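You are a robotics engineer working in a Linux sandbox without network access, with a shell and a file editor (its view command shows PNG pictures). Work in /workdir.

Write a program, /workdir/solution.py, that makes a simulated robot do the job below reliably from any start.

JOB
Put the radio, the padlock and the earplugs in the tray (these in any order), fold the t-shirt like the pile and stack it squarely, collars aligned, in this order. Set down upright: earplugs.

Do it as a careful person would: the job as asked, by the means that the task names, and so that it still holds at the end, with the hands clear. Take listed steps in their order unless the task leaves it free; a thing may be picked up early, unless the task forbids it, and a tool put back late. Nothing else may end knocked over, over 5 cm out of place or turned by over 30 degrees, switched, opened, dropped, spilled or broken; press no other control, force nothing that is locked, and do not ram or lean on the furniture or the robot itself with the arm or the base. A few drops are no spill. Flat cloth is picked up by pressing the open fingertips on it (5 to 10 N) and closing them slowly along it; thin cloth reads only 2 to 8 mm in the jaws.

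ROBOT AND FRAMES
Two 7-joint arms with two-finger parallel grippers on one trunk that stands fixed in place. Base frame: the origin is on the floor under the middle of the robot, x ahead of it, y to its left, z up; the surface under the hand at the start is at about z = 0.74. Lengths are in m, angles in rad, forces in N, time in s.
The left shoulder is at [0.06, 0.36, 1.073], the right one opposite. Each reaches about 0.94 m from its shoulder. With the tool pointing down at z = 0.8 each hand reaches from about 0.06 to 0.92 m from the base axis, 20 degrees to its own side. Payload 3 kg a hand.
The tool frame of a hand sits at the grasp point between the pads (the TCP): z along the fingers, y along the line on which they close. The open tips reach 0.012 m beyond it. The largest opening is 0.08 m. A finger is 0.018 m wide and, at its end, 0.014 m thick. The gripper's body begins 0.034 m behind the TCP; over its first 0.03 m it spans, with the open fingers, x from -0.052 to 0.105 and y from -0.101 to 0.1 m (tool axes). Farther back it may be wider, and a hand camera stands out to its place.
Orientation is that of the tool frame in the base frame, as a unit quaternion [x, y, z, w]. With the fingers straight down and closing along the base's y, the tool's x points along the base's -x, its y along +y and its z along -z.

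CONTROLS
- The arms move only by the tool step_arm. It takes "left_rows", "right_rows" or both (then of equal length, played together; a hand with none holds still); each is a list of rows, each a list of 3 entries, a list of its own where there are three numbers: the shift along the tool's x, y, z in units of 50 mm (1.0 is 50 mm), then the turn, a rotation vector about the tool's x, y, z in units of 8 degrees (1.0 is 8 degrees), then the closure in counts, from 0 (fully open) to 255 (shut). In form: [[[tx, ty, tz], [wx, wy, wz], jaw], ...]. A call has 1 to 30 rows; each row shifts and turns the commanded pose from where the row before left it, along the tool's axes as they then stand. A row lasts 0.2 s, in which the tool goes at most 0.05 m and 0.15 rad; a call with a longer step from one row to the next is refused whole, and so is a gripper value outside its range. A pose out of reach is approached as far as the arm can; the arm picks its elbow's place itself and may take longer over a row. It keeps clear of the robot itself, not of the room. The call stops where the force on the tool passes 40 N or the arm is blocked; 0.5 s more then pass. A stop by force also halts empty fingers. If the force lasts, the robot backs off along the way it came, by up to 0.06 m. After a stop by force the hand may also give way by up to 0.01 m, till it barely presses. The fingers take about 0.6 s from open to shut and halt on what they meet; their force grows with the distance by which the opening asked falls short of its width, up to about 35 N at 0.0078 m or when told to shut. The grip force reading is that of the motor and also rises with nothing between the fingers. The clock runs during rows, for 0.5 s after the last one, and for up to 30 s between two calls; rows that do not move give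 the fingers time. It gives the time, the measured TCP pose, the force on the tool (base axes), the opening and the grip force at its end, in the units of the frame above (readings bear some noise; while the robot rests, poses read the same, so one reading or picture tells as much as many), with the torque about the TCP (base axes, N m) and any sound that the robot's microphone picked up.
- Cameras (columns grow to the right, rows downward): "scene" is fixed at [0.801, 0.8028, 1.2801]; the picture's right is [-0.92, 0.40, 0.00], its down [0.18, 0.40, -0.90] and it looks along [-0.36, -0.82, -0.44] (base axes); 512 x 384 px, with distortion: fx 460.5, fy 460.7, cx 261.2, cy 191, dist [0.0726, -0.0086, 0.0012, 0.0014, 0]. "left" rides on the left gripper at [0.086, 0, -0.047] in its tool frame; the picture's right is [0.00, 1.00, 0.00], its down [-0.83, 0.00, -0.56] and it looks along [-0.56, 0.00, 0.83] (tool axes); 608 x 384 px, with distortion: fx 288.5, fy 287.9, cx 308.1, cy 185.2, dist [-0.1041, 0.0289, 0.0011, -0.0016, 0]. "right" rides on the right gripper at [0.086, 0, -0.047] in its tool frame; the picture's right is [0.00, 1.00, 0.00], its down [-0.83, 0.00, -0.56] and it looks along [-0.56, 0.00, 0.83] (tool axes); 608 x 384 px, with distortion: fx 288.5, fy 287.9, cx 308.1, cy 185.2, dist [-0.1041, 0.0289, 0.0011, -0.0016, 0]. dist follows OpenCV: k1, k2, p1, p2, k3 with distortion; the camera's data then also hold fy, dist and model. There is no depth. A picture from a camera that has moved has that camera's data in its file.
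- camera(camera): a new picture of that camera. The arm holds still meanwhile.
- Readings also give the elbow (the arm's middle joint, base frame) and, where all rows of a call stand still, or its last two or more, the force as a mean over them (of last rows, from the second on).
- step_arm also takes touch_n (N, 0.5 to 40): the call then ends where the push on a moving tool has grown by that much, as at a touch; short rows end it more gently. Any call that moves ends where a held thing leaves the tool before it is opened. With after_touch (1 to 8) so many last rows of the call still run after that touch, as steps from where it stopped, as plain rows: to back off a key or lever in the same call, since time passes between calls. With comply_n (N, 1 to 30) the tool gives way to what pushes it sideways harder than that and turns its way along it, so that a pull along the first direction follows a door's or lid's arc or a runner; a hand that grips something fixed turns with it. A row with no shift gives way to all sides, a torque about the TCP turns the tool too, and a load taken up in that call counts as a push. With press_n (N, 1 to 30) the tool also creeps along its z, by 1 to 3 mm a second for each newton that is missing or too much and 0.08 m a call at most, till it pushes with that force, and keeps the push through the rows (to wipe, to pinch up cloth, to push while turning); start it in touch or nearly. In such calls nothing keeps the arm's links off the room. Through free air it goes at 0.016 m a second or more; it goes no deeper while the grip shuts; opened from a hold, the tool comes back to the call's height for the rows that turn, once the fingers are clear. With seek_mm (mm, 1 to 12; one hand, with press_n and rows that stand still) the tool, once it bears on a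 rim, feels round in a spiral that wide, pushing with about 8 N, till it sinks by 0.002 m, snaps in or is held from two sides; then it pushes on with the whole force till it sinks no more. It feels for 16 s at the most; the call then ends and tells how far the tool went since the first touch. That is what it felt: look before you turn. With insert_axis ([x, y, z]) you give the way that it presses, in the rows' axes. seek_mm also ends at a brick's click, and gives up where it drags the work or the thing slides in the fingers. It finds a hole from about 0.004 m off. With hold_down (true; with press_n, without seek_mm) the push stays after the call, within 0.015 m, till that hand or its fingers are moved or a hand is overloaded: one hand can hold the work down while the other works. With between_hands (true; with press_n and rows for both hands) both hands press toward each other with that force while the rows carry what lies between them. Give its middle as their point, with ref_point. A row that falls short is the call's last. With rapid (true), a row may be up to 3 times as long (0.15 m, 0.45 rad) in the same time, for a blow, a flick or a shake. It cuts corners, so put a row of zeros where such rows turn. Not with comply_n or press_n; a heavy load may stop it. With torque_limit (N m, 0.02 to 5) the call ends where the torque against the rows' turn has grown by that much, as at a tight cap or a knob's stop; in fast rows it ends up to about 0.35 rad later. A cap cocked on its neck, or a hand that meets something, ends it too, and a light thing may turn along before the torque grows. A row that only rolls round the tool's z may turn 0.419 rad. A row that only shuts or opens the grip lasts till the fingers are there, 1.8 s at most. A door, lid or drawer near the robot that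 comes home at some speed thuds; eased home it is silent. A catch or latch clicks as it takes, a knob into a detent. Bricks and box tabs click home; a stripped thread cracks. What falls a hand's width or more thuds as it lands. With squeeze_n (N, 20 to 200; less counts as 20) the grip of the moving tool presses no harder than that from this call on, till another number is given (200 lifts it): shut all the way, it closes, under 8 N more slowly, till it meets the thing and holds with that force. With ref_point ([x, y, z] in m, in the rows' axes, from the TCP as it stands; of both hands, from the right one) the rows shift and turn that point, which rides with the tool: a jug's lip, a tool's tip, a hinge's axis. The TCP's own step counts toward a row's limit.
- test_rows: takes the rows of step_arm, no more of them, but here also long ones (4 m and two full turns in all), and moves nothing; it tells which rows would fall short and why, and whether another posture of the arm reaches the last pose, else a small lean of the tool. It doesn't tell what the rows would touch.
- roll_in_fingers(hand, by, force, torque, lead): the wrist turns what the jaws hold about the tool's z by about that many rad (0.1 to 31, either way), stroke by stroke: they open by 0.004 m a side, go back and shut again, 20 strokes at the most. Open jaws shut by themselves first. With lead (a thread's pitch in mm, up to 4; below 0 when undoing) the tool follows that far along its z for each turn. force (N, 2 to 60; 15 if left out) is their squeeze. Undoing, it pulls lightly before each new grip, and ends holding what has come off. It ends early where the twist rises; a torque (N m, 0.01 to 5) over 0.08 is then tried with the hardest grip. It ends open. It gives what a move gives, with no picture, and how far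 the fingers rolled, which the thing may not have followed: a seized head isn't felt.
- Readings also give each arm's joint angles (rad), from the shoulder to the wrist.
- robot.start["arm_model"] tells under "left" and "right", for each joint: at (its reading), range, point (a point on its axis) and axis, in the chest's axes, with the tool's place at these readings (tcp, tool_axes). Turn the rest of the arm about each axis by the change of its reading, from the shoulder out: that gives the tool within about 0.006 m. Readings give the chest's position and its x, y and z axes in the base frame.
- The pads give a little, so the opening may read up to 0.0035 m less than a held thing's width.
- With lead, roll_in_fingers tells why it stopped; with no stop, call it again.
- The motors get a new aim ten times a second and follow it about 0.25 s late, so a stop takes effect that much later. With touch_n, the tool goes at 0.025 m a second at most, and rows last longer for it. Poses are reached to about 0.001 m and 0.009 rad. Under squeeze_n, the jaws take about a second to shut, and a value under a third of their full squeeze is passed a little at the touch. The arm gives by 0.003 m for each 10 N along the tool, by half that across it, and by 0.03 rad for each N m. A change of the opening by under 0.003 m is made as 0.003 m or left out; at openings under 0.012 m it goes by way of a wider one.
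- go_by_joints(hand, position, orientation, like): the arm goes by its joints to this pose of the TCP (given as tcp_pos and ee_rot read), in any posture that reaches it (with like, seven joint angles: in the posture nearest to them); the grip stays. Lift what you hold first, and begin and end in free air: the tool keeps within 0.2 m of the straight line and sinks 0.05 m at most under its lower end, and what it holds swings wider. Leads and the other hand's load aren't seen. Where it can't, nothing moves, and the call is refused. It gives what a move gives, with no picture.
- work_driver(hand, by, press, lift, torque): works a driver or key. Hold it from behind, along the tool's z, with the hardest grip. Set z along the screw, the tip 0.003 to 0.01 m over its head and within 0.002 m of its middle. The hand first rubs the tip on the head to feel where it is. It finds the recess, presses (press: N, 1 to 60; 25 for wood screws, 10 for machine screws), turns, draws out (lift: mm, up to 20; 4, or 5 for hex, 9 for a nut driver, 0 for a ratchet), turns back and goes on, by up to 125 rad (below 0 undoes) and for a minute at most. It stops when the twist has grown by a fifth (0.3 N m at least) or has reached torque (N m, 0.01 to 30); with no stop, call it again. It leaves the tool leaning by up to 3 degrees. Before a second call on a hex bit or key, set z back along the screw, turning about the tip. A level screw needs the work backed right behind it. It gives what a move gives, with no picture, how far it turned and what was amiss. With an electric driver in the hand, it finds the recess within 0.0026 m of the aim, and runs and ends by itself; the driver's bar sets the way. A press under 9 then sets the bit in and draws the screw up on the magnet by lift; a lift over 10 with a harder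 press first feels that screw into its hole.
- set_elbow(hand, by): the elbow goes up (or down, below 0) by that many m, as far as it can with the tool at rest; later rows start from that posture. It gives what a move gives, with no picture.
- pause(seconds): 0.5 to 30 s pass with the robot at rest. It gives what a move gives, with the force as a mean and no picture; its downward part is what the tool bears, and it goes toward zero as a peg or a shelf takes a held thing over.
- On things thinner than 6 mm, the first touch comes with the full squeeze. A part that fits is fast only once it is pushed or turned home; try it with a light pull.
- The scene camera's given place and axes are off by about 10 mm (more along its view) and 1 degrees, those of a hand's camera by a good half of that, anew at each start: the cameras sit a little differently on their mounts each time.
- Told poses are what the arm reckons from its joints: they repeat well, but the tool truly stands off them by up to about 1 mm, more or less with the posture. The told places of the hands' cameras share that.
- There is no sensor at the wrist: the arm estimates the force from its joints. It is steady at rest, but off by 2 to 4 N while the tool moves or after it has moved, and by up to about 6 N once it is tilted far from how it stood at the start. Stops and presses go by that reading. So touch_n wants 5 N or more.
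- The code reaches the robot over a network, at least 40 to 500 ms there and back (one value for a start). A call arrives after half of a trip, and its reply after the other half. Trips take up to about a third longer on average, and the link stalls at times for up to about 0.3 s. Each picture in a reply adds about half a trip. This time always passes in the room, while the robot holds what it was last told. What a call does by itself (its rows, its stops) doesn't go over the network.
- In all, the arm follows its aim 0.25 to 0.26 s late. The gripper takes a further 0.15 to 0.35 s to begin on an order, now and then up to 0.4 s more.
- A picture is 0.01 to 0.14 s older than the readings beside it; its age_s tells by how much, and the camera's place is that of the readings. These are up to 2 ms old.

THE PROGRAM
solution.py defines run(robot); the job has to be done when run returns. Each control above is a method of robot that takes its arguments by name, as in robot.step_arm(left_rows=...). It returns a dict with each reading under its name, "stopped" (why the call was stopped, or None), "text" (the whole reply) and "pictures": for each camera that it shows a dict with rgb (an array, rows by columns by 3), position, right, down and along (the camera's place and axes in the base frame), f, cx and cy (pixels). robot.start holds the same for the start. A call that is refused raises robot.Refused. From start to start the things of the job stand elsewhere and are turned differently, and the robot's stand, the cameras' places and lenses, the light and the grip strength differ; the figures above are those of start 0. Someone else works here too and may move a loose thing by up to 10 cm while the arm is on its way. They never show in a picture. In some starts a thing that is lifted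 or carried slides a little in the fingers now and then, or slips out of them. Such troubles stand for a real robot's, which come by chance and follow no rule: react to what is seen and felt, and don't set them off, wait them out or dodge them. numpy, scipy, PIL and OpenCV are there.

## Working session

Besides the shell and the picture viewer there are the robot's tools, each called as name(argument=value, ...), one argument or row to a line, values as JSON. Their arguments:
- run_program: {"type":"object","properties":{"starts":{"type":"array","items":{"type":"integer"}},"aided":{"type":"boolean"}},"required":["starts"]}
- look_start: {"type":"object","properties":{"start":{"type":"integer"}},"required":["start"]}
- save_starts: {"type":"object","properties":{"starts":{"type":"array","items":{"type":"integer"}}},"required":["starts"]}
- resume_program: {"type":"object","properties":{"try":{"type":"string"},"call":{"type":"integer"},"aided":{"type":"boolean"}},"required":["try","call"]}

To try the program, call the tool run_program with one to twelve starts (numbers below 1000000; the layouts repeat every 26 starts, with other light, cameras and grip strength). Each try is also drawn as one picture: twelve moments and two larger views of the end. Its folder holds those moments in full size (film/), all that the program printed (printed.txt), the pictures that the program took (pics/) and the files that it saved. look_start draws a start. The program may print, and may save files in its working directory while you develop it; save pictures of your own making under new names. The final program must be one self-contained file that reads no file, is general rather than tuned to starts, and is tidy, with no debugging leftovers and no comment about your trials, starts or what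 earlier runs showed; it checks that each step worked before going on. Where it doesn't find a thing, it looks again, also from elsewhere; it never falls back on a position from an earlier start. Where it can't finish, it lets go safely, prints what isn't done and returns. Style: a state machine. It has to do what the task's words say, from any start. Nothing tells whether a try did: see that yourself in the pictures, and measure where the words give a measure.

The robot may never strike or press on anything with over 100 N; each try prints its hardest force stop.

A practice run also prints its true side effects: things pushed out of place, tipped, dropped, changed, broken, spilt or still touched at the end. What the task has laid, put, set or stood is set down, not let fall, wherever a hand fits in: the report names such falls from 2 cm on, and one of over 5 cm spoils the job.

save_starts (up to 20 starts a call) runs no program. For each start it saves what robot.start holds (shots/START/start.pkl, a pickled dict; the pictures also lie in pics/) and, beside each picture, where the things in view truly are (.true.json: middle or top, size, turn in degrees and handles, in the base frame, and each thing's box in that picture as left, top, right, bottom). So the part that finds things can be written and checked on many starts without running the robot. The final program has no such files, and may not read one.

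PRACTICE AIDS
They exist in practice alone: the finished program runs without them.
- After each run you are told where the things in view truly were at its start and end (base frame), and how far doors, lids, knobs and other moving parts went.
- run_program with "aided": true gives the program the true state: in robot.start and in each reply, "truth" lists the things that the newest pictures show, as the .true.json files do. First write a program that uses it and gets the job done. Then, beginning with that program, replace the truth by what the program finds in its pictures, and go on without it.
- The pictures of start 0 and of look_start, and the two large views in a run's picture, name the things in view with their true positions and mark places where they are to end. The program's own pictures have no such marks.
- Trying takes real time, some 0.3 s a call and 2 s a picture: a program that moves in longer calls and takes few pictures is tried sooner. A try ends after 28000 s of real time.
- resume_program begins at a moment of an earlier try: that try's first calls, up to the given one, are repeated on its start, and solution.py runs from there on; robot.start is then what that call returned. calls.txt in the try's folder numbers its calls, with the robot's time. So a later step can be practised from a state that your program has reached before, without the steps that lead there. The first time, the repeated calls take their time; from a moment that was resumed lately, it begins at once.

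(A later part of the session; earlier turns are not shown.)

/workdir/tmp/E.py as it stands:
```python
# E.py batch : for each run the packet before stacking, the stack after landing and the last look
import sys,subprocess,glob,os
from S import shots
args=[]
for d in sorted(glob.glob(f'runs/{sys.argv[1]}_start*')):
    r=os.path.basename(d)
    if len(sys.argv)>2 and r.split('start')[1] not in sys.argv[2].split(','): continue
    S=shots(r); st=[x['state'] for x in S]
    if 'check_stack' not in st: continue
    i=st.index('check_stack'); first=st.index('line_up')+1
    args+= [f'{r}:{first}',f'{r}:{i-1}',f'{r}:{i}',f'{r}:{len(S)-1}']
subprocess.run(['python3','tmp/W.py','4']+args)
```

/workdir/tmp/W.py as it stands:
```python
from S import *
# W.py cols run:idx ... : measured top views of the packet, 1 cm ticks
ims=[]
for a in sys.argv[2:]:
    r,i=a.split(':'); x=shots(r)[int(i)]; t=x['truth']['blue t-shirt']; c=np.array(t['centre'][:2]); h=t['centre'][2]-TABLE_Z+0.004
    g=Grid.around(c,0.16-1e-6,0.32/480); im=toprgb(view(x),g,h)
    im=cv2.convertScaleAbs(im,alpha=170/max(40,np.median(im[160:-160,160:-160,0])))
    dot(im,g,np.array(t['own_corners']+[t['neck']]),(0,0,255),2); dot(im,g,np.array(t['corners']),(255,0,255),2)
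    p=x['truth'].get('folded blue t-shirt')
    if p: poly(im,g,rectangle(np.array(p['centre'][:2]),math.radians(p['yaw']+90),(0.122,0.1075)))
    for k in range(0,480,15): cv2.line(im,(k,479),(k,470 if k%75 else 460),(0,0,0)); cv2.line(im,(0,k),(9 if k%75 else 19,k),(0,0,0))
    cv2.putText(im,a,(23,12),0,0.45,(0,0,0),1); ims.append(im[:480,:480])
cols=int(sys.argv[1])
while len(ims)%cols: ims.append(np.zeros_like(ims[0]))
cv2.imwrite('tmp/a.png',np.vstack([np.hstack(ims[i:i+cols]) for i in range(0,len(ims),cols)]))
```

View /workdir/tmp/a.png

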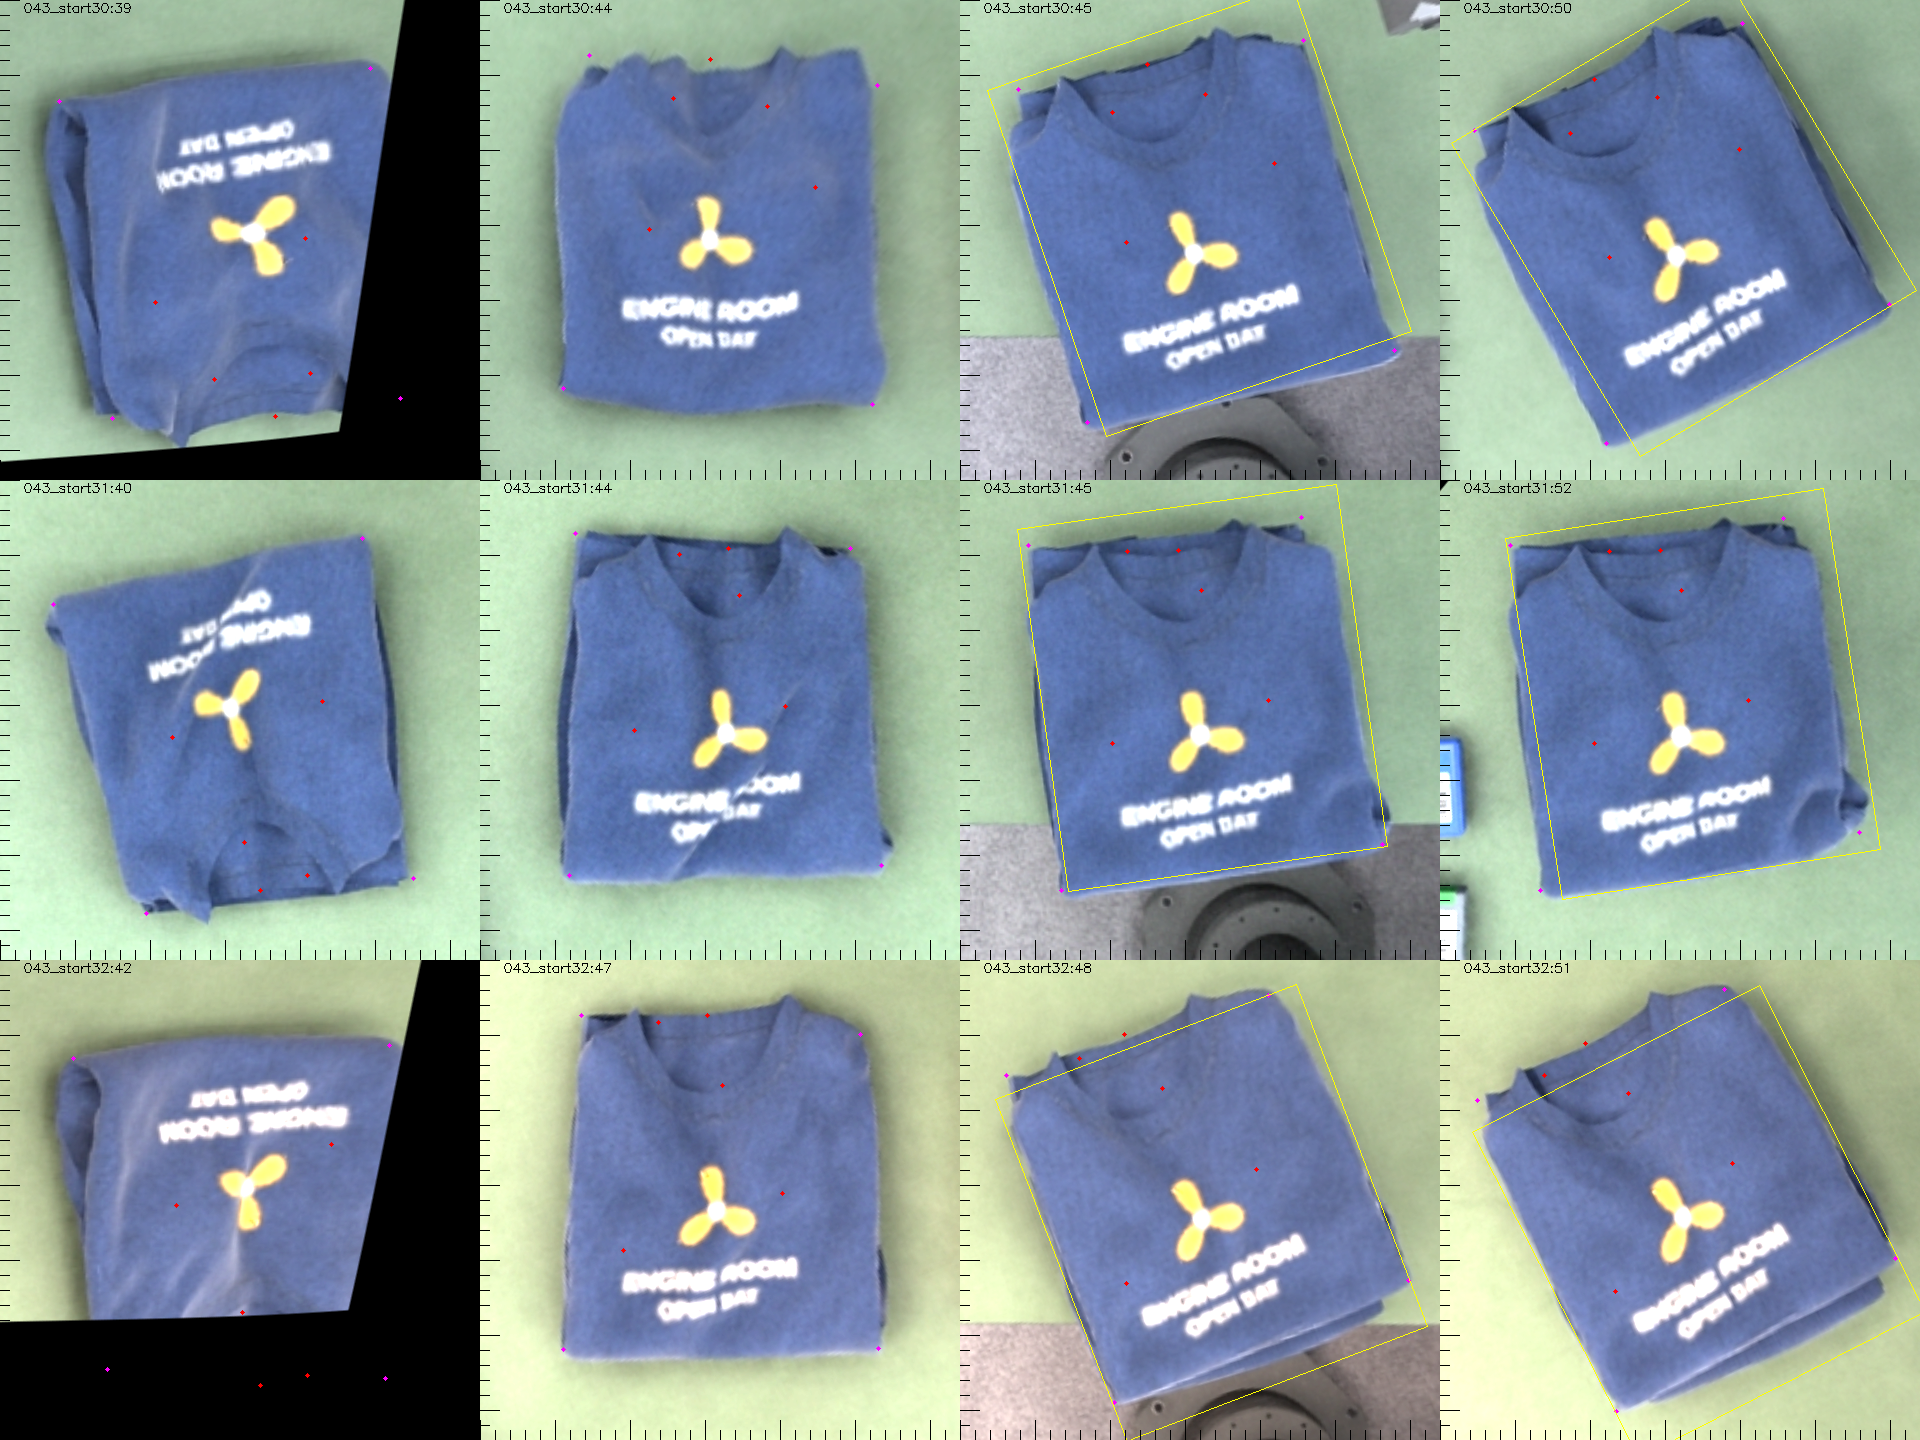

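```bash
cd /workdir && export PYTHONPATH=$PYTHONPATH:tmp && python3 tmp/E.py 043 33,39; for s in 30 31 32 33 39; do echo "== $s"; sed -n '/STATE stack/,$p' runs/043_start$s/log.txt | grep -vE "go_b|look|area|rapid" | cut -c1-230; done
```

```text
== 30
STATE stack after #201 cpu 29.4
  #204 [382.0|1649] step n=2  l:[ 0.624 -0.029  0.764] g47.0 F[-0.  0.  3.] r:[ 0.624 -0.184  0.763] g46.6 F[-1. -1.  4.] 
  #205 [384.8|1685] step n=11 {'press_n': 8} l:[ 0.647 -0.028  0.762] g8.8 F[-2.  0.  7.] r:[ 0.648 -0.183  0.761] g7.5 F[-2. -1.  8.] 
  #206 [386.6|1710] step n=6  l:[ 0.719 -0.021  0.886] g8.1 F[-1. -1.  2.] r:[ 0.717 -0.184  0.886] g7.3 F[-1. -0. -1.] 
  #207 [389.8|1747] step n=13  l:[0.646 0.342 0.89 ] g8.0 F[2. 0. 1.] r:[0.683 0.184 0.889] g7.3 F[-0. -0.  1.] 
  #208 [393.2|1789] step n=14  l:[0.412 0.257 0.812] g8.1 F[ 2. -0.  4.] r:[0.451 0.098 0.811] g7.3 F[ 0. -0.  1.] 
  #209 [395.2|1809] step n=3  l:[0.412 0.257 0.816] g40.1 F[ 2. -1.  1.] r:[0.451 0.098 0.815] g40.3 F[-2. -2. -2.] 
  #210 [397.0|1819] step n=5  l:[0.412 0.258 0.939] g40.1 F[-0.  0.  1.] r:[0.45  0.097 0.94 ] g40.3 F[-0. -1.  1.] 
STATE check_stack after #210 cpu 29.8
   SHIRT -> return_pile [[0.598, 0.262, 0.056], [0.61, 0.2, 0.051], [0.564, 0.154, 0.055], [0.511, 0.253, 0.053], [0.63, 0.239, 0.048]] open 0.28 top 0.816 c [0.513, 0.204] PILE [([0.532, 0.204], -71.0), ([0.54, 0.216], -74.0)]
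STATE return_pile after #213 cpu 30.1
  #215 [405.3|1830] step n=2  l:[0.389 0.087 0.795] g80.0 F[-0.  0.  2.] 
  #216 [407.2|1832] step n=1 {'touch_n': 8} l:[0.389 0.087 0.761] g80.0 F[1. 1. 2.] 
  #217 [409.7|1856] step n=26  l:[0.468 0.168 0.764] g80.0 F[-1.  2.  3.] stopped in row 10 (left hand): the force on the tool passed its limit 
  #218 [411.4|1866] step n=5  l:[0.447 0.146 0.91 ] g80.0 F[-1.  0.  1.] 
   SHIRT -> return_pile [[0.648, 0.291, 0.056], [0.66, 0.229, 0.051], [0.615, 0.183, 0.055], [0.561, 0.281, 0.053], [0.68, 0.268, 0.048]] open 0.28 top 0.816 c [0.564, 0.233] PILE [([0.581, 0.232], -71.0), ([0.587, 0.242], -74.0)]
STATE return_pile after #220 cpu 30.6
  #222 [417.0|1874] step n=2  l:[0.462 0.113 0.795] g80.0 F[ 1. -1.  1.] 
  #223 [418.9|1876] step n=1 {'touch_n': 8} l:[0.461 0.113 0.761] g80.0 F[2. 2. 2.] 
  #224 [421.6|1901] step n=22  l:[0.538 0.2   0.766] g80.0 F[0. 1. 1.] stopped in row 11 (left hand): the force on the tool passed its limit 
  #225 [424.0|1912] step n=5  l:[0.52  0.177 0.91 ] g80.0 F[0. 1. 1.] 
   SHIRT -> return_pile [[0.703, 0.357, 0.056], [0.713, 0.295, 0.051], [0.666, 0.25, 0.055], [0.616, 0.351, 0.053], [0.734, 0.333, 0.048]] open 0.28 top 0.819 c [0.617, 0.303] PILE [([0.632, 0.297], -72.0), ([0.632, 0.296], -75.0)
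STATE return_pile after #227 cpu 30.9
  #229 [430.6|1919] step n=2  l:[0.515 0.188 0.795] g80.0 F[-0.  1.  3.] 
  #230 [432.5|1921] step n=1 {'touch_n': 8} l:[0.514 0.189 0.762] g80.0 F[1. 1. 3.] 
  #231 [434.4|1935] step n=16  l:[0.556 0.233 0.765] g80.0 F[-1. -1.  3.] stopped in row 7 (left hand): the force on the tool passed its limit a
  #232 [436.8|1946] step n=5  l:[0.536 0.21  0.909] g80.0 F[1. 0. 2.] 
   SHIRT -> return_pile [[0.725, 0.39, 0.056], [0.734, 0.328, 0.051], [0.687, 0.283, 0.055], [0.637, 0.384, 0.053], [0.756, 0.366, 0.048]] open 0.28 top 0.819 c [0.638, 0.335] PILE [([0.654, 0.33], -72.0), ([0.653, 0.329], -74.0)]
STATE return_pile after #234 cpu 31.3
  #236 [442.6|1953] step n=2  l:[0.527 0.224 0.794] g80.0 F[2. 0. 2.] 
  #237 [444.5|1955] step n=1 {'touch_n': 8} l:[0.528 0.224 0.762] g80.0 F[1. 1. 2.] 
  #238 [447.6|1984] step n=13  l:[0.629 0.325 0.769] g80.0 F[-1.  0.  4.] stopped in row 13 (left hand): the force on the tool passed its limit 
  #239 [449.2|1988] step n=5  l:[0.607 0.303 0.909] g80.0 F[1. 1. 1.] 
   SHIRT -> return_pile [[0.787, 0.497, 0.056], [0.807, 0.438, 0.051], [0.768, 0.386, 0.055], [0.702, 0.477, 0.053], [0.822, 0.479, 0.048]] open 0.28 top 0.819 c [0.711, 0.43] PILE [([0.726, 0.426], -63.0), ([0.723, 0.418], -66.0)
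STATE return_pile after #241 cpu 31.7
  #243 [454.5|1995] step n=2  l:[0.568 0.387 0.794] g80.0 F[1. 2. 2.] 
  #244 [457.2|1997] step n=1 {'touch_n': 8} l:[0.568 0.387 0.761] g80.0 F[0. 1. 2.] 
  #245 [458.8|2008] step n=5  l:[0.628 0.406 0.764] g80.0 F[ 0. -1.  7.] 
  #246 [461.2|2013] step n=5  l:[0.599 0.398 0.908] g80.0 F[1. 1. 2.] 
   SHIRT -> return_pile [[0.821, 0.515, 0.056], [0.845, 0.457, 0.051], [0.81, 0.402, 0.055], [0.738, 0.489, 0.053], [0.857, 0.499, 0.048]] open 0.28 top 0.819 c [0.75, 0.442] PILE [([0.765, 0.439], -59.0), ([0.763, 0.431], -61.0)]
STATE return_pile after #248 cpu 32.0
   SHIRT -> finish [[0.821, 0.515, 0.056], [0.845, 0.457, 0.051], [0.81, 0.402, 0.055], [0.738, 0.489, 0.053], [0.857, 0.499, 0.048]] open 0.28 top 0.819 c [0.75, 0.442] PILE [([0.765, 0.439], -59.0), ([0.763, 0.431], -61.0)]
== 31
STATE stack after #194 cpu 28.7
  #197 [382.9|1796] step n=2  l:[0.566 0.062 0.763] g47.0 F[ 0. -1.  2.] r:[ 0.572 -0.093  0.764] g47.0 F[-2.  0.  4.] 
  #198 [385.8|1831] step n=11 {'press_n': 8} l:[0.59  0.062 0.761] g8.2 F[-2.  1.  8.] r:[ 0.595 -0.092  0.762] g7.0 F[-5.  0.  7.] 
  #199 [387.8|1854] step n=6  l:[0.66  0.067 0.884] g7.9 F[ 0.  1. -2.] r:[ 0.665 -0.096  0.886] g6.7 F[-2.  0.  1.] 
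  #200 [391.5|1888] step n=11  l:[0.619 0.392 0.891] g7.9 F[ 1.  0. -0.] r:[0.64  0.232 0.891] g6.5 F[-0.  0.  1.] 
  #201 [395.9|1933] step n=14  l:[0.375 0.345 0.811] g7.9 F[ 1. -0.  0.] r:[0.394 0.186 0.811] g6.5 F[-1. -0.  0.] 
  #202 [397.2|1946] step n=3  l:[0.375 0.346 0.815] g40.1 F[ 1.  2. -0.] r:[0.394 0.185 0.815] g39.6 F[-2. -1. -1.] 
  #203 [398.9|1955] step n=5  l:[0.374 0.346 0.94 ] g40.1 F[2. 0. 0.] r:[0.395 0.185 0.94 ] g39.6 F[ 0. -1.  2.] 
STATE check_stack after #203 cpu 29.1
   SHIRT -> return_pile [[0.582, 0.326, 0.052], [0.556, 0.277, 0.053], [0.483, 0.232, 0.054], [0.454, 0.336, 0.057], [0.583, 0.292, 0.049]] open 0.28 top 0.815 c [0.47, 0.278] PILE [([0.491, 0.276], -82.0), ([0.501, 0.285], -84.0)
STATE return_pile after #206 cpu 29.4
  #208 [406.9|1967] step n=2  l:[0.371 0.156 0.794] g79.9 F[1. 1. 0.] 
  #209 [408.9|1972] step n=1 {'touch_n': 8} l:[0.371 0.156 0.763] g79.9 F[-1. -1.  1.] 
  #210 [412.0|2002] step n=26  l:[0.464 0.267 0.766] g79.9 F[-0.  1.  3.] stopped in row 13 (left hand): the force on the tool passed its limit 
  #211 [413.7|2010] step n=5  l:[0.444 0.243 0.91 ] g79.9 F[-0. -0.  0.] 
   SHIRT -> return_pile [[0.627, 0.437, 0.052], [0.607, 0.386, 0.053], [0.541, 0.332, 0.054], [0.498, 0.43, 0.057], [0.632, 0.403, 0.049]] open 0.28 top 0.817 c [0.522, 0.376] PILE [([0.542, 0.371], -73.0), ([0.545, 0.37], -77.0)]
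STATE return_pile after #213 cpu 29.7
  #215 [419.6|2017] step n=2  l:[0.406 0.26  0.794] g79.9 F[0. 0. 1.] 
  #216 [421.6|2019] step n=1 {'touch_n': 8} l:[0.406 0.26  0.762] g79.9 F[0. 1. 0.] 
  #217 [423.4|2029] step n=18  l:[0.446 0.3   0.766] g79.9 F[ 0.  1. -2.] stopped in row 6 (left hand): the force on the tool passed its limit a
  #218 [426.0|2034] step n=5  l:[0.425 0.278 0.91 ] g79.9 F[ 0.  1. -1.] 
   SHIRT -> return_pile [[0.643, 0.451, 0.052], [0.623, 0.399, 0.053], [0.557, 0.345, 0.054], [0.514, 0.443, 0.057], [0.648, 0.417, 0.049]] open 0.28 top 0.816 c [0.538, 0.389] PILE [([0.557, 0.384], -73.0), ([0.561, 0.383], -77.0
STATE return_pile after #220 cpu 30.0
  #222 [432.9|2043] step n=2  l:[0.429 0.269 0.796] g79.9 F[-1.  2. -1.] 
  #223 [434.9|2045] step n=1 {'touch_n': 8} l:[0.428 0.27  0.761] g79.9 F[0. 0. 0.] 
  #224 [436.6|2053] step n=16  l:[0.458 0.302 0.764] g79.9 F[-0.  0.  2.] stopped in row 5 (left hand): the force on the tool passed its limit a
  #225 [438.7|2057] step n=5  l:[0.438 0.279 0.91 ] g79.9 F[-0. -0. -1.] 
   SHIRT -> return_pile [[0.654, 0.458, 0.052], [0.635, 0.406, 0.053], [0.568, 0.353, 0.054], [0.525, 0.451, 0.057], [0.66, 0.424, 0.049]] open 0.28 top 0.816 c [0.549, 0.396] PILE [([0.569, 0.392], -74.0), ([0.572, 0.39], -77.0)]
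STATE return_pile after #227 cpu 30.4
  #229 [444.4|2064] step n=2  l:[0.445 0.277 0.795] g79.9 F[ 1.  2. -0.] 
  #230 [446.4|2067] step n=1 {'touch_n': 8} l:[0.445 0.278 0.762] g79.9 F[0. 1. 1.] 
  #231 [447.8|2072] step n=15  l:[0.465 0.301 0.762] g79.9 F[ 1.  1. -1.] stopped in row 4 (left hand): the force on the tool passed its limit a
  #232 [449.6|2075] step n=5  l:[0.444 0.278 0.91 ] g79.9 F[-1.  2. -0.] 
   SHIRT -> return_pile [[0.659, 0.461, 0.052], [0.639, 0.409, 0.053], [0.573, 0.355, 0.054], [0.53, 0.454, 0.057], [0.664, 0.427, 0.049]] open 0.28 top 0.816 c [0.554, 0.399] PILE [([0.573, 0.394], -74.0), ([0.577, 0.393], -77.0)
STATE return_pile after #234 cpu 30.8
  #236 [455.2|2081] step n=2  l:[0.452 0.28  0.796] g79.9 F[ 1.  0. -2.] 
  #237 [457.3|2083] step n=1 {'touch_n': 8} l:[0.452 0.28  0.762] g79.9 F[-1.  1. -1.] 
  #238 [459.8|2099] step n=15  l:[0.519 0.354 0.766] g79.9 F[-1.  0.  0.] stopped in row 10 (left hand): the force on the tool passed its limit 
  #239 [461.6|2104] step n=5  l:[0.499 0.332 0.91 ] g79.9 F[ 0.  2. -0.] 
   SHIRT -> return_pile [[0.71, 0.509, 0.052], [0.688, 0.458, 0.053], [0.62, 0.406, 0.054], [0.581, 0.506, 0.057], [0.714, 0.475, 0.049]] open 0.28 top 0.816 c [0.602, 0.451] PILE [([0.621, 0.444], -75.0), ([0.623, 0.442], -79.0)]
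STATE return_pile after #241 cpu 31.1
  #243 [467.1|2110] step n=2  l:[0.504 0.333 0.796] g79.9 F[ 1. -0. -1.] 
  #244 [469.1|2112] step n=1 {'touch_n': 8} l:[0.504 0.333 0.762] g79.9 F[-1.  0. -1.] 
  #245 [471.1|2129] step n=10  l:[0.549 0.382 0.766] g79.9 F[ 0.  1. -0.] stopped in row 7 (left hand): the force on the tool passed its limit a
  #246 [472.8|2136] step n=5  l:[0.528 0.36  0.91 ] g79.9 F[0. 0. 1.] 
   SHIRT -> return_pile [[0.741, 0.531, 0.052], [0.717, 0.482, 0.053], [0.646, 0.434, 0.054], [0.612, 0.535, 0.057], [0.743, 0.497, 0.049]] open 0.28 top 0.816 c [0.631, 0.479] PILE [([0.649, 0.471], -78.0), ([0.652, 0.469], -82.0
STATE return_pile after #248 cpu 31.5
  #250 [478.2|2144] step n=2  l:[0.541 0.36  0.794] g79.9 F[-0.  1.  0.] 
  #251 [480.2|2146] step n=1 {'touch_n': 8} l:[0.542 0.359 0.763] g79.9 F[ 0. -1.  1.] 
  #252 [482.3|2164] step n=7  l:[0.599 0.428 0.764] g79.9 F[-3. -2.  7.] 
  #253 [483.9|2169] step n=5  l:[0.58  0.406 0.907] g79.9 F[ 1.  0. -1.] 
   SHIRT -> return_pile [[0.789, 0.577, 0.052], [0.763, 0.529, 0.053], [0.69, 0.484, 0.054], [0.661, 0.587, 0.057], [0.79, 0.543, 0.049]] open 0.28 top 0.816 c [0.677, 0.53] PILE [([0.694, 0.521], -81.0), ([0.696, 0.518], -85.0)]
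STATE return_pile after #255 cpu 31.8
   SHIRT -> finish [[0.789, 0.577, 0.052], [0.763, 0.529, 0.053], [0.69, 0.484, 0.054], [0.661, 0.587, 0.057], [0.79, 0.543, 0.049]] open 0.28 top 0.816 c [0.677, 0.53] PILE [([0.694, 0.521], -81.0), ([0.696, 0.518], -85.0)]
== 32
STATE stack after #204 cpu 30.3
  #207 [394.6|1756] step n=2  l:[0.582 0.016 0.764] g47.0 F[-0.  1.  2.] r:[ 0.586 -0.14   0.764] g46.6 F[1. 0. 3.] 
  #208 [397.4|1790] step n=11 {'press_n': 8} l:[0.605 0.016 0.761] g7.0 F[-2.  2.  8.] r:[ 0.61  -0.14   0.762] g8.7 F[ 0. -3.  8.] 
  #209 [400.1|1819] step n=6  l:[0.674 0.02  0.887] g6.9 F[-2.  1. -0.] r:[ 0.68  -0.144  0.884] g8.2 F[ 2. -0. -2.] 
  #210 [404.3|1870] step n=14  l:[0.597 0.396 0.888] g6.8 F[ 1.  0. -1.] r:[0.658 0.245 0.891] g8.0 F[ 3.  0. -0.] 
  #211 [409.2|1927] step n=14  l:[0.372 0.291 0.812] g6.8 F[ 2.  1. -0.] r:[0.432 0.139 0.812] g7.7 F[ 5. -1.  2.] 
  #212 [410.4|1941] step n=3  l:[0.372 0.292 0.817] g39.8 F[0. 1. 1.] r:[0.432 0.14  0.816] g39.7 F[ 3. -0. -2.] 
  #213 [412.8|1951] step n=5  l:[0.373 0.292 0.939] g39.8 F[1. 1. 1.] r:[0.432 0.14  0.939] g39.7 F[ 1. -1. -1.] 
STATE check_stack after #213 cpu 30.7
   SHIRT -> return_pile [[0.577, 0.334, 0.042], [0.557, 0.279, 0.053], [0.503, 0.216, 0.055], [0.427, 0.303, 0.058], [0.593, 0.304, 0.045]] open 0.27 top 0.817 c [0.483, 0.254] PILE [([0.474, 0.246], -69.0), ([0.504, 0.26], -69.0)
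STATE return_pile after #216 cpu 31.0
  #218 [422.3|1962] step n=2  l:[0.341 0.178 0.796] g79.8 F[0. 0. 0.] 
  #219 [424.2|1964] step n=1 {'touch_n': 8} l:[0.342 0.178 0.762] g79.8 F[-2.  1.  1.] 
  #220 [427.6|1993] step n=27  l:[0.487 0.255 0.764] g79.8 F[ 1.  2. -0.] stopped in row 14 (left hand): the force on the tool passed its limit 
  #221 [429.3|1997] step n=5  l:[0.461 0.241 0.91 ] g79.8 F[ 1.  2. -1.] 
   SHIRT -> return_pile [[0.706, 0.405, 0.04], [0.688, 0.349, 0.053], [0.636, 0.284, 0.055], [0.557, 0.369, 0.058], [0.723, 0.376, 0.044]] open 0.27 top 0.816 c [0.615, 0.321] PILE [([0.602, 0.31], -67.0), ([0.609, 0.311], -68.0)]
STATE return_pile after #223 cpu 31.4
  #225 [434.8|2005] step n=2  l:[0.48  0.243 0.795] g79.8 F[-0.  3. -0.] 
  #226 [436.8|2007] step n=1 {'touch_n': 8} l:[0.479 0.243 0.763] g79.8 F[1. 1. 0.] 
  #227 [439.4|2028] step n=16  l:[0.577 0.297 0.765] g80.0 F[-1.  1.  2.] stopped in row 10 (left hand): the force on the tool passed its limit 
  #228 [441.1|2034] step n=5  l:[0.551 0.283 0.91 ] g79.8 F[ 2.  1. -2.] 
   SHIRT -> return_pile [[0.792, 0.459, 0.036], [0.778, 0.403, 0.053], [0.729, 0.335, 0.055], [0.646, 0.416, 0.058], [0.811, 0.43, 0.042]] open 0.27 top 0.817 c [0.705, 0.371] PILE [([0.69, 0.358], -64.0), ([0.694, 0.358], -64.0)]
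STATE return_pile after #230 cpu 31.8
  #232 [446.7|2040] step n=2  l:[0.567 0.292 0.795] g79.8 F[2. 1. 0.] 
  #233 [448.7|2042] step n=1 {'touch_n': 8} l:[0.568 0.291 0.762] g79.8 F[ 2.  1. -1.] 
  #234 [450.9|2062] step n=8  l:[0.665 0.344 0.765] g79.8 F[-3. -2.  7.] 
  #235 [453.3|2068] step n=5  l:[0.639 0.33  0.908] g79.8 F[ 0.  2. -3.] 
   SHIRT -> return_pile [[0.876, 0.507, 0.036], [0.864, 0.451, 0.053], [0.817, 0.382, 0.055], [0.732, 0.46, 0.058], [0.897, 0.48, 0.042]] open 0.27 top 0.817 c [0.793, 0.417] PILE [([0.778, 0.404], -63.0), ([0.782, 0.404], -63.0)]
STATE return_pile after #237 cpu 32.2
   SHIRT -> finish [[0.876, 0.507, 0.036], [0.864, 0.451, 0.053], [0.817, 0.382, 0.055], [0.732, 0.46, 0.058], [0.897, 0.48, 0.042]] open 0.27 top 0.817 c [0.793, 0.417] PILE [([0.778, 0.404], -63.0), ([0.782, 0.404], -63.0)]
== 33
STATE stack after #176 cpu 26.1
  #179 [366.8|1651] step n=2  l:[0.566 0.071 0.764] g46.9 F[-1.  0.  3.] r:[ 0.57  -0.084  0.763] g46.9 F[2. 2. 4.] 
  #180 [370.4|1700] step n=11 {'press_n': 8} l:[0.59  0.071 0.761] g8.0 F[-3.  0.  8.] r:[ 0.594 -0.083  0.762] g7.3 F[-1.  0.  9.] 
  #181 [372.4|1729] step n=6  l:[0.659 0.077 0.885] g7.7 F[-1. -1. -1.] r:[ 0.662 -0.087  0.886] g7.0 F[-1.  2. -0.] 
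  #182 [375.6|1763] step n=12  l:[0.625 0.405 0.89 ] g7.7 F[-1. -1.  0.] r:[0.646 0.244 0.888] g7.0 F[0. 3. 0.] 
  #183 [379.9|1811] step n=14  l:[0.383 0.355 0.812] g7.7 F[ 0. -1. -0.] r:[0.403 0.195 0.812] g7.0 F[ 0.  3. -0.] 
  #184 [381.3|1826] step n=3  l:[0.383 0.355 0.816] g39.9 F[-1. -1. -1.] r:[0.403 0.195 0.815] g39.9 F[ 1.  1. -2.] 
  #185 [383.0|1836] step n=5  l:[0.382 0.356 0.94 ] g39.9 F[-0. -0. -1.] r:[0.403 0.194 0.94 ] g39.9 F[ 1.  2. -0.] 
STATE check_stack after #185 cpu 26.4
   SHIRT -> return_pile [[0.591, 0.327, 0.045], [0.563, 0.282, 0.056], [0.506, 0.241, 0.055], [0.442, 0.387, 0.059], [0.597, 0.301, 0.046]] open 0.28 top 0.819 c [0.481, 0.286] PILE [([0.466, 0.289], -84.0), ([0.503, 0.297], -84.0
STATE return_pile after #188 cpu 26.7
  #190 [392.5|1848] step n=2  l:[0.346 0.182 0.795] g79.8 F[-0.  1.  1.] 
  #191 [394.6|1850] step n=1 {'touch_n': 8} l:[0.346 0.182 0.762] g79.8 F[-1. -1.  0.] 
  #192 [397.3|1872] step n=19  l:[0.433 0.253 0.764] g79.8 F[-0. -0. -0.] stopped in row 10 (left hand): the force on the tool passed its limit 
  #193 [399.1|1881] step n=5  l:[0.409 0.234 0.91 ] g79.8 F[ 0. -0.  1.] 
   SHIRT -> return_pile [[0.67, 0.357, 0.042], [0.638, 0.316, 0.056], [0.577, 0.281, 0.055], [0.528, 0.433, 0.059], [0.673, 0.331, 0.043]] open 0.27 top 0.818 c [0.556, 0.328] PILE [([0.537, 0.332], -90.0), ([0.545, 0.324], -90.0)
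STATE return_pile after #195 cpu 27.2
  #197 [405.1|1888] step n=2  l:[0.452 0.208 0.796] g79.8 F[-1.  1.  1.] 
  #198 [407.2|1891] step n=1 {'touch_n': 8} l:[0.451 0.208 0.762] g79.8 F[-0.  0. -0.] 
  #199 [409.9|1915] step n=13  l:[0.523 0.285 0.764] g79.8 F[-2. -1.  1.] stopped in row 10 (left hand): the force on the tool passed its limit 
  #200 [411.6|1924] step n=5  l:[0.502 0.262 0.909] g79.8 F[ 0. -1. -0.] 
   SHIRT -> return_pile [[0.745, 0.406, 0.04], [0.711, 0.367, 0.056], [0.647, 0.336, 0.055], [0.609, 0.491, 0.059], [0.746, 0.379, 0.042]] open 0.27 top 0.818 c [0.63, 0.384] PILE [([0.608, 0.388], -94.0), ([0.611, 0.373], -93.0)]
STATE return_pile after #202 cpu 27.6
  #204 [417.4|1931] step n=2  l:[0.551 0.247 0.796] g79.8 F[-1. -0. -1.] 
  #205 [419.6|1933] step n=1 {'touch_n': 8} l:[0.55  0.248 0.762] g79.8 F[0. 0. 0.] 
  #206 [421.5|1946] step n=6  l:[0.581 0.297 0.764] g79.8 F[0. 0. 1.] stopped in row 6 (left hand): the force on the tool passed its limit a
  #207 [423.2|1953] step n=5  l:[0.566 0.271 0.91 ] g79.8 F[-1.  1. -0.] 
   SHIRT -> return_pile [[0.758, 0.44, 0.04], [0.724, 0.4, 0.056], [0.662, 0.367, 0.055], [0.619, 0.521, 0.059], [0.759, 0.413, 0.042]] open 0.27 top 0.818 c [0.644, 0.415] PILE [([0.622, 0.418], -92.0), ([0.625, 0.406], -92.0)]
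STATE return_pile after #209 cpu 28.0
   SHIRT -> finish [[0.758, 0.44, 0.04], [0.724, 0.4, 0.056], [0.662, 0.367, 0.055], [0.619, 0.521, 0.059], [0.759, 0.413, 0.042]] open 0.27 top 0.818 c [0.644, 0.415] PILE [([0.622, 0.418], -92.0), ([0.625, 0.406], -92.0)]
== 39
STATE stack after #174 cpu 27.5
  #177 [422.8|2088] step n=2  l:[0.557 0.132 0.764] g46.5 F[-0.  0.  1.] r:[ 0.547 -0.021  0.764] g47.0 F[-1.  1.  4.] 
  #178 [426.0|2116] step n=11 {'press_n': 8} l:[0.581 0.131 0.761] g7.0 F[-3.  0.  8.] r:[ 0.57  -0.021  0.764] g7.3 F[-2.  2.  8.] 
  #179 [428.2|2141] step n=6  l:[0.651 0.133 0.886] g6.7 F[ 1. -1. -1.] r:[ 0.64  -0.03   0.885] g7.0 F[-1.  2. -2.] 
  #180 [431.8|2175] step n=11  l:[0.651 0.442 0.89 ] g6.7 F[ 0. -3.  0.] r:[0.664 0.281 0.891] g6.7 F[-1. -1. -1.] 
  #181 [435.4|2208] step n=13  l:[0.409 0.395 0.813] g6.7 F[ 0. -1.  0.] r:[0.422 0.234 0.814] g6.4 F[2. 1. 2.] 
  #182 [437.1|2223] step n=3  l:[0.409 0.395 0.817] g39.8 F[-1. -1.  1.] r:[0.422 0.233 0.817] g39.5 F[ 0.  0. -1.] 
  #183 [439.1|2233] step n=5  l:[0.408 0.395 0.94 ] g39.8 F[-1.  0.  0.] r:[0.422 0.233 0.94 ] g39.5 F[ 0. -0. -2.] 
STATE check_stack after #183 cpu 27.9
   SHIRT -> return_pile [[0.632, 0.378, 0.046], [0.59, 0.318, 0.057], [0.484, 0.2, 0.052], [0.493, 0.365, 0.057], [0.621, 0.329, 0.047]] open 0.28 top 0.819 c [0.505, 0.321] PILE [([0.516, 0.324], -84.0), ([0.529, 0.332], -86.0)]
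STATE return_pile after #186 cpu 28.2
  #188 [450.0|2244] step n=2  l:[0.435 0.176 0.796] g79.8 F[-2.  1. -0.] 
  #189 [452.4|2245] step n=1 {'touch_n': 8} l:[0.435 0.177 0.761] g79.8 F[1. 1. 3.] 
  #190 [455.1|2260] step n=14  l:[0.482 0.262 0.765] g79.8 F[1. 1. 2.] stopped in row 9 (left hand): the force on the tool passed its limit a
  #191 [457.1|2264] step n=5  l:[0.468 0.235 0.91 ] g79.8 F[0. 0. 1.] 
   SHIRT -> return_pile [[0.639, 0.46, 0.046], [0.605, 0.395, 0.057], [0.515, 0.265, 0.053], [0.503, 0.43, 0.057], [0.635, 0.411, 0.048]] open 0.29 top 0.819 c [0.52, 0.387] PILE [([0.532, 0.387], -77.0), ([0.543, 0.387], -79.0)]
STATE return_pile after #193 cpu 28.6
  #195 [465.5|2273] step n=2  l:[0.433 0.266 0.794] g79.8 F[0. 1. 1.] 
  #196 [467.8|2279] step n=1 {'touch_n': 8} l:[0.433 0.265 0.762] g79.8 F[-0.  0. -0.] 
  #197 [470.3|2299] step n=9  l:[0.478 0.325 0.764] g79.8 F[ 2. -1.  0.] stopped in row 7 (left hand): the force on the tool passed its limit a
  #198 [472.4|2307] step n=5  l:[0.46  0.302 0.91 ] g79.8 F[ 1. -2.  0.] 
   SHIRT -> return_pile [[0.66, 0.502, 0.046], [0.628, 0.437, 0.056], [0.539, 0.306, 0.054], [0.525, 0.469, 0.057], [0.657, 0.453, 0.048]] open 0.29 top 0.821 c [0.543, 0.428] PILE [([0.554, 0.427], -76.0), ([0.565, 0.427], -78.0)
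STATE return_pile after #200 cpu 29.0
  #202 [479.5|2313] step n=2  l:[0.446 0.315 0.795] g79.8 F[2. 0. 0.] 
  #203 [481.9|2316] step n=1 {'touch_n': 8} l:[0.444 0.314 0.762] g79.8 F[-0.  1.  1.] 
  #204 [484.2|2328] step n=6  l:[0.494 0.371 0.762] g79.8 F[0. 0. 1.] 
  #205 [486.4|2335] step n=5  l:[0.474 0.348 0.91 ] g79.8 F[1. 2. 0.] 
   SHIRT -> return_pile [[0.701, 0.527, 0.046], [0.664, 0.465, 0.056], [0.565, 0.341, 0.054], [0.564, 0.505, 0.057], [0.694, 0.478, 0.048]] open 0.29 top 0.821 c [0.578, 0.462] PILE [([0.589, 0.46], -80.0), ([0.599, 0.459], -83.0)
STATE return_pile after #207 cpu 29.4
   SHIRT -> finish [[0.701, 0.527, 0.046], [0.664, 0.465, 0.056], [0.565, 0.341, 0.054], [0.564, 0.505, 0.057], [0.694, 0.478, 0.048]] open 0.29 top 0.821 c [0.578, 0.462] PILE [([0.589, 0.46], -80.0), ([0.599, 0.459], -83.0)]
```

View /workdir/tmp/a.png

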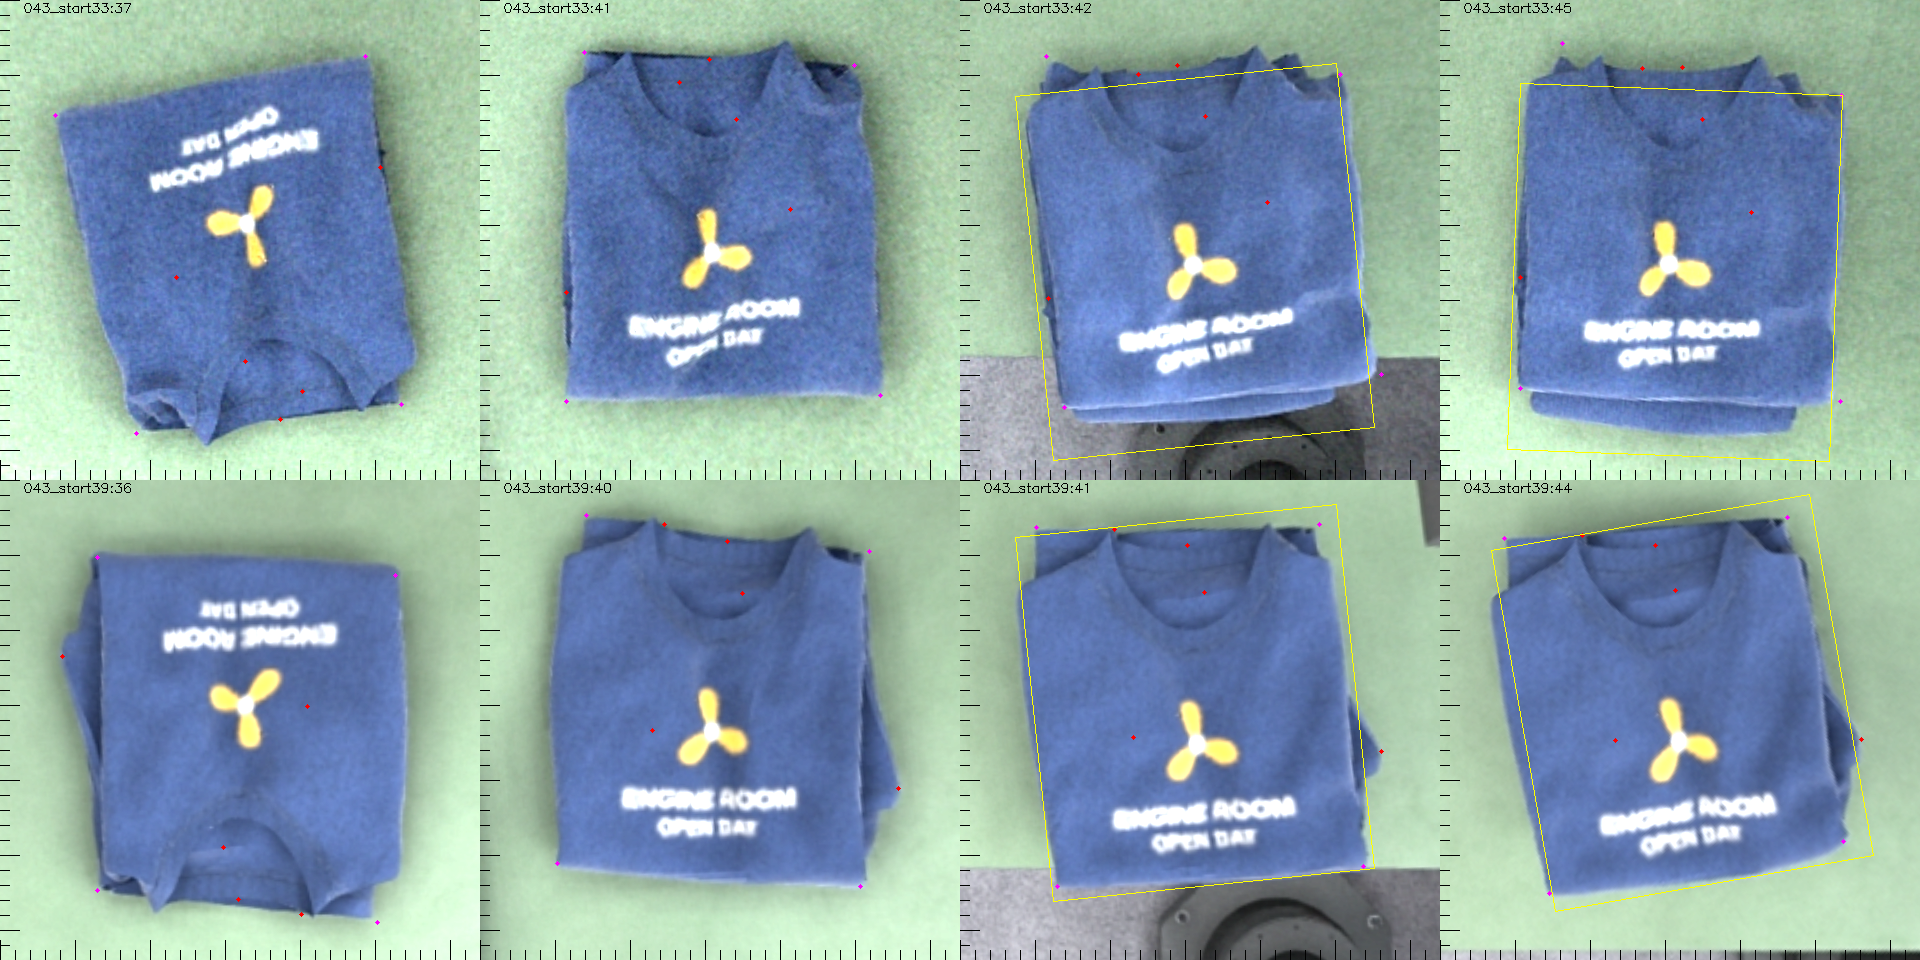

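```bash
cd /workdir && export PYTHONPATH=$PYTHONPATH:tmp && python3 tmp/V.py 5 390 043_start39:1..8 043_start36:2..10; for s in 32 33 30 31 39; do grep -E "SHIRT" runs/043_start$s/log.txt | grep -B1 -m1 return_pile | sed -E 's/.*(open.*)/\1/'; done; sed -n '/STATE open_out/,/STATE hoist/p' runs/043_start39/log.txt | head -8 | cut -c1-250
```

```text
open 0.27 top 0.78 c [0.679, -0.058] PILE [([0.496, 0.251], -67.0), ([0.504, 0.26], -69.0)]
open 0.27 top 0.817 c [0.483, 0.254] PILE [([0.474, 0.246], -69.0), ([0.504, 0.26], -69.0)]
open 0.27 top 0.781 c [0.664, -0.004] PILE [([0.495, 0.287], -81.0), ([0.504, 0.297], -84.0)]
open 0.28 top 0.819 c [0.481, 0.286] PILE [([0.466, 0.289], -84.0), ([0.503, 0.297], -84.0)]
open 0.27 top 0.78 c [0.722, -0.103] PILE [([0.532, 0.204], -71.0), ([0.54, 0.216], -74.0)]
open 0.28 top 0.816 c [0.513, 0.204] PILE [([0.532, 0.204], -71.0), ([0.54, 0.216], -74.0)]
open 0.27 top 0.777 c [0.665, -0.015] PILE [([0.491, 0.276], -82.0), ([0.501, 0.285], -84.0)]
open 0.28 top 0.815 c [0.47, 0.278] PILE [([0.491, 0.276], -82.0), ([0.501, 0.285], -84.0)]
open 0.28 top 0.778 c [0.648, 0.049] PILE [([0.519, 0.325], -83.0), ([0.53, 0.332], -86.0)]
open 0.28 top 0.819 c [0.505, 0.321] PILE [([0.516, 0.324], -84.0), ([0.529, 0.332], -86.0)]
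STATE open_out after #73 cpu 16.1
  #74 [179.6|676] step n=12 {'rapid': True} l:[0.376 0.264 1.127] g1.7 F[-0. -0.  1.] r:[ 0.379 -0.186  1.128] g3.9 F[-2.  2. -2.] stopped in row 12 (right hand): the arm was blocked; the commanded pos
TROUBLE open_out the cloth did not arrive (stopped in row 12 (right hand): the arm was blocked; the commanded pose is now the measured one) line 1703
STATE hoist after #74 cpu 16.5
STATE open_out after #83 cpu 17.5
  #84 [209.6|1118] step n=9 {'rapid': True} l:[0.369 0.27  1.138] g3.1 F[0. 1. 2.] r:[ 0.372 -0.191  1.141] g3.9 F[-0.  1. -2.] 
  #85 [213.5|1186] step n=14 {'rapid': True} l:[0.768 0.267 0.79 ] g3.1 F[-0.  3. -0.] r:[ 0.769 -0.19   0.789] g3.9 F[-0. -0. -2.] 
  #86 [215.9|1211] step n=3  l:[0.767 0.267 0.793] g30.2 F[-1.  2.  1.] r:[ 0.769 -0.19   0.793] g30.0 F[ 0.  1. -2.] 
```

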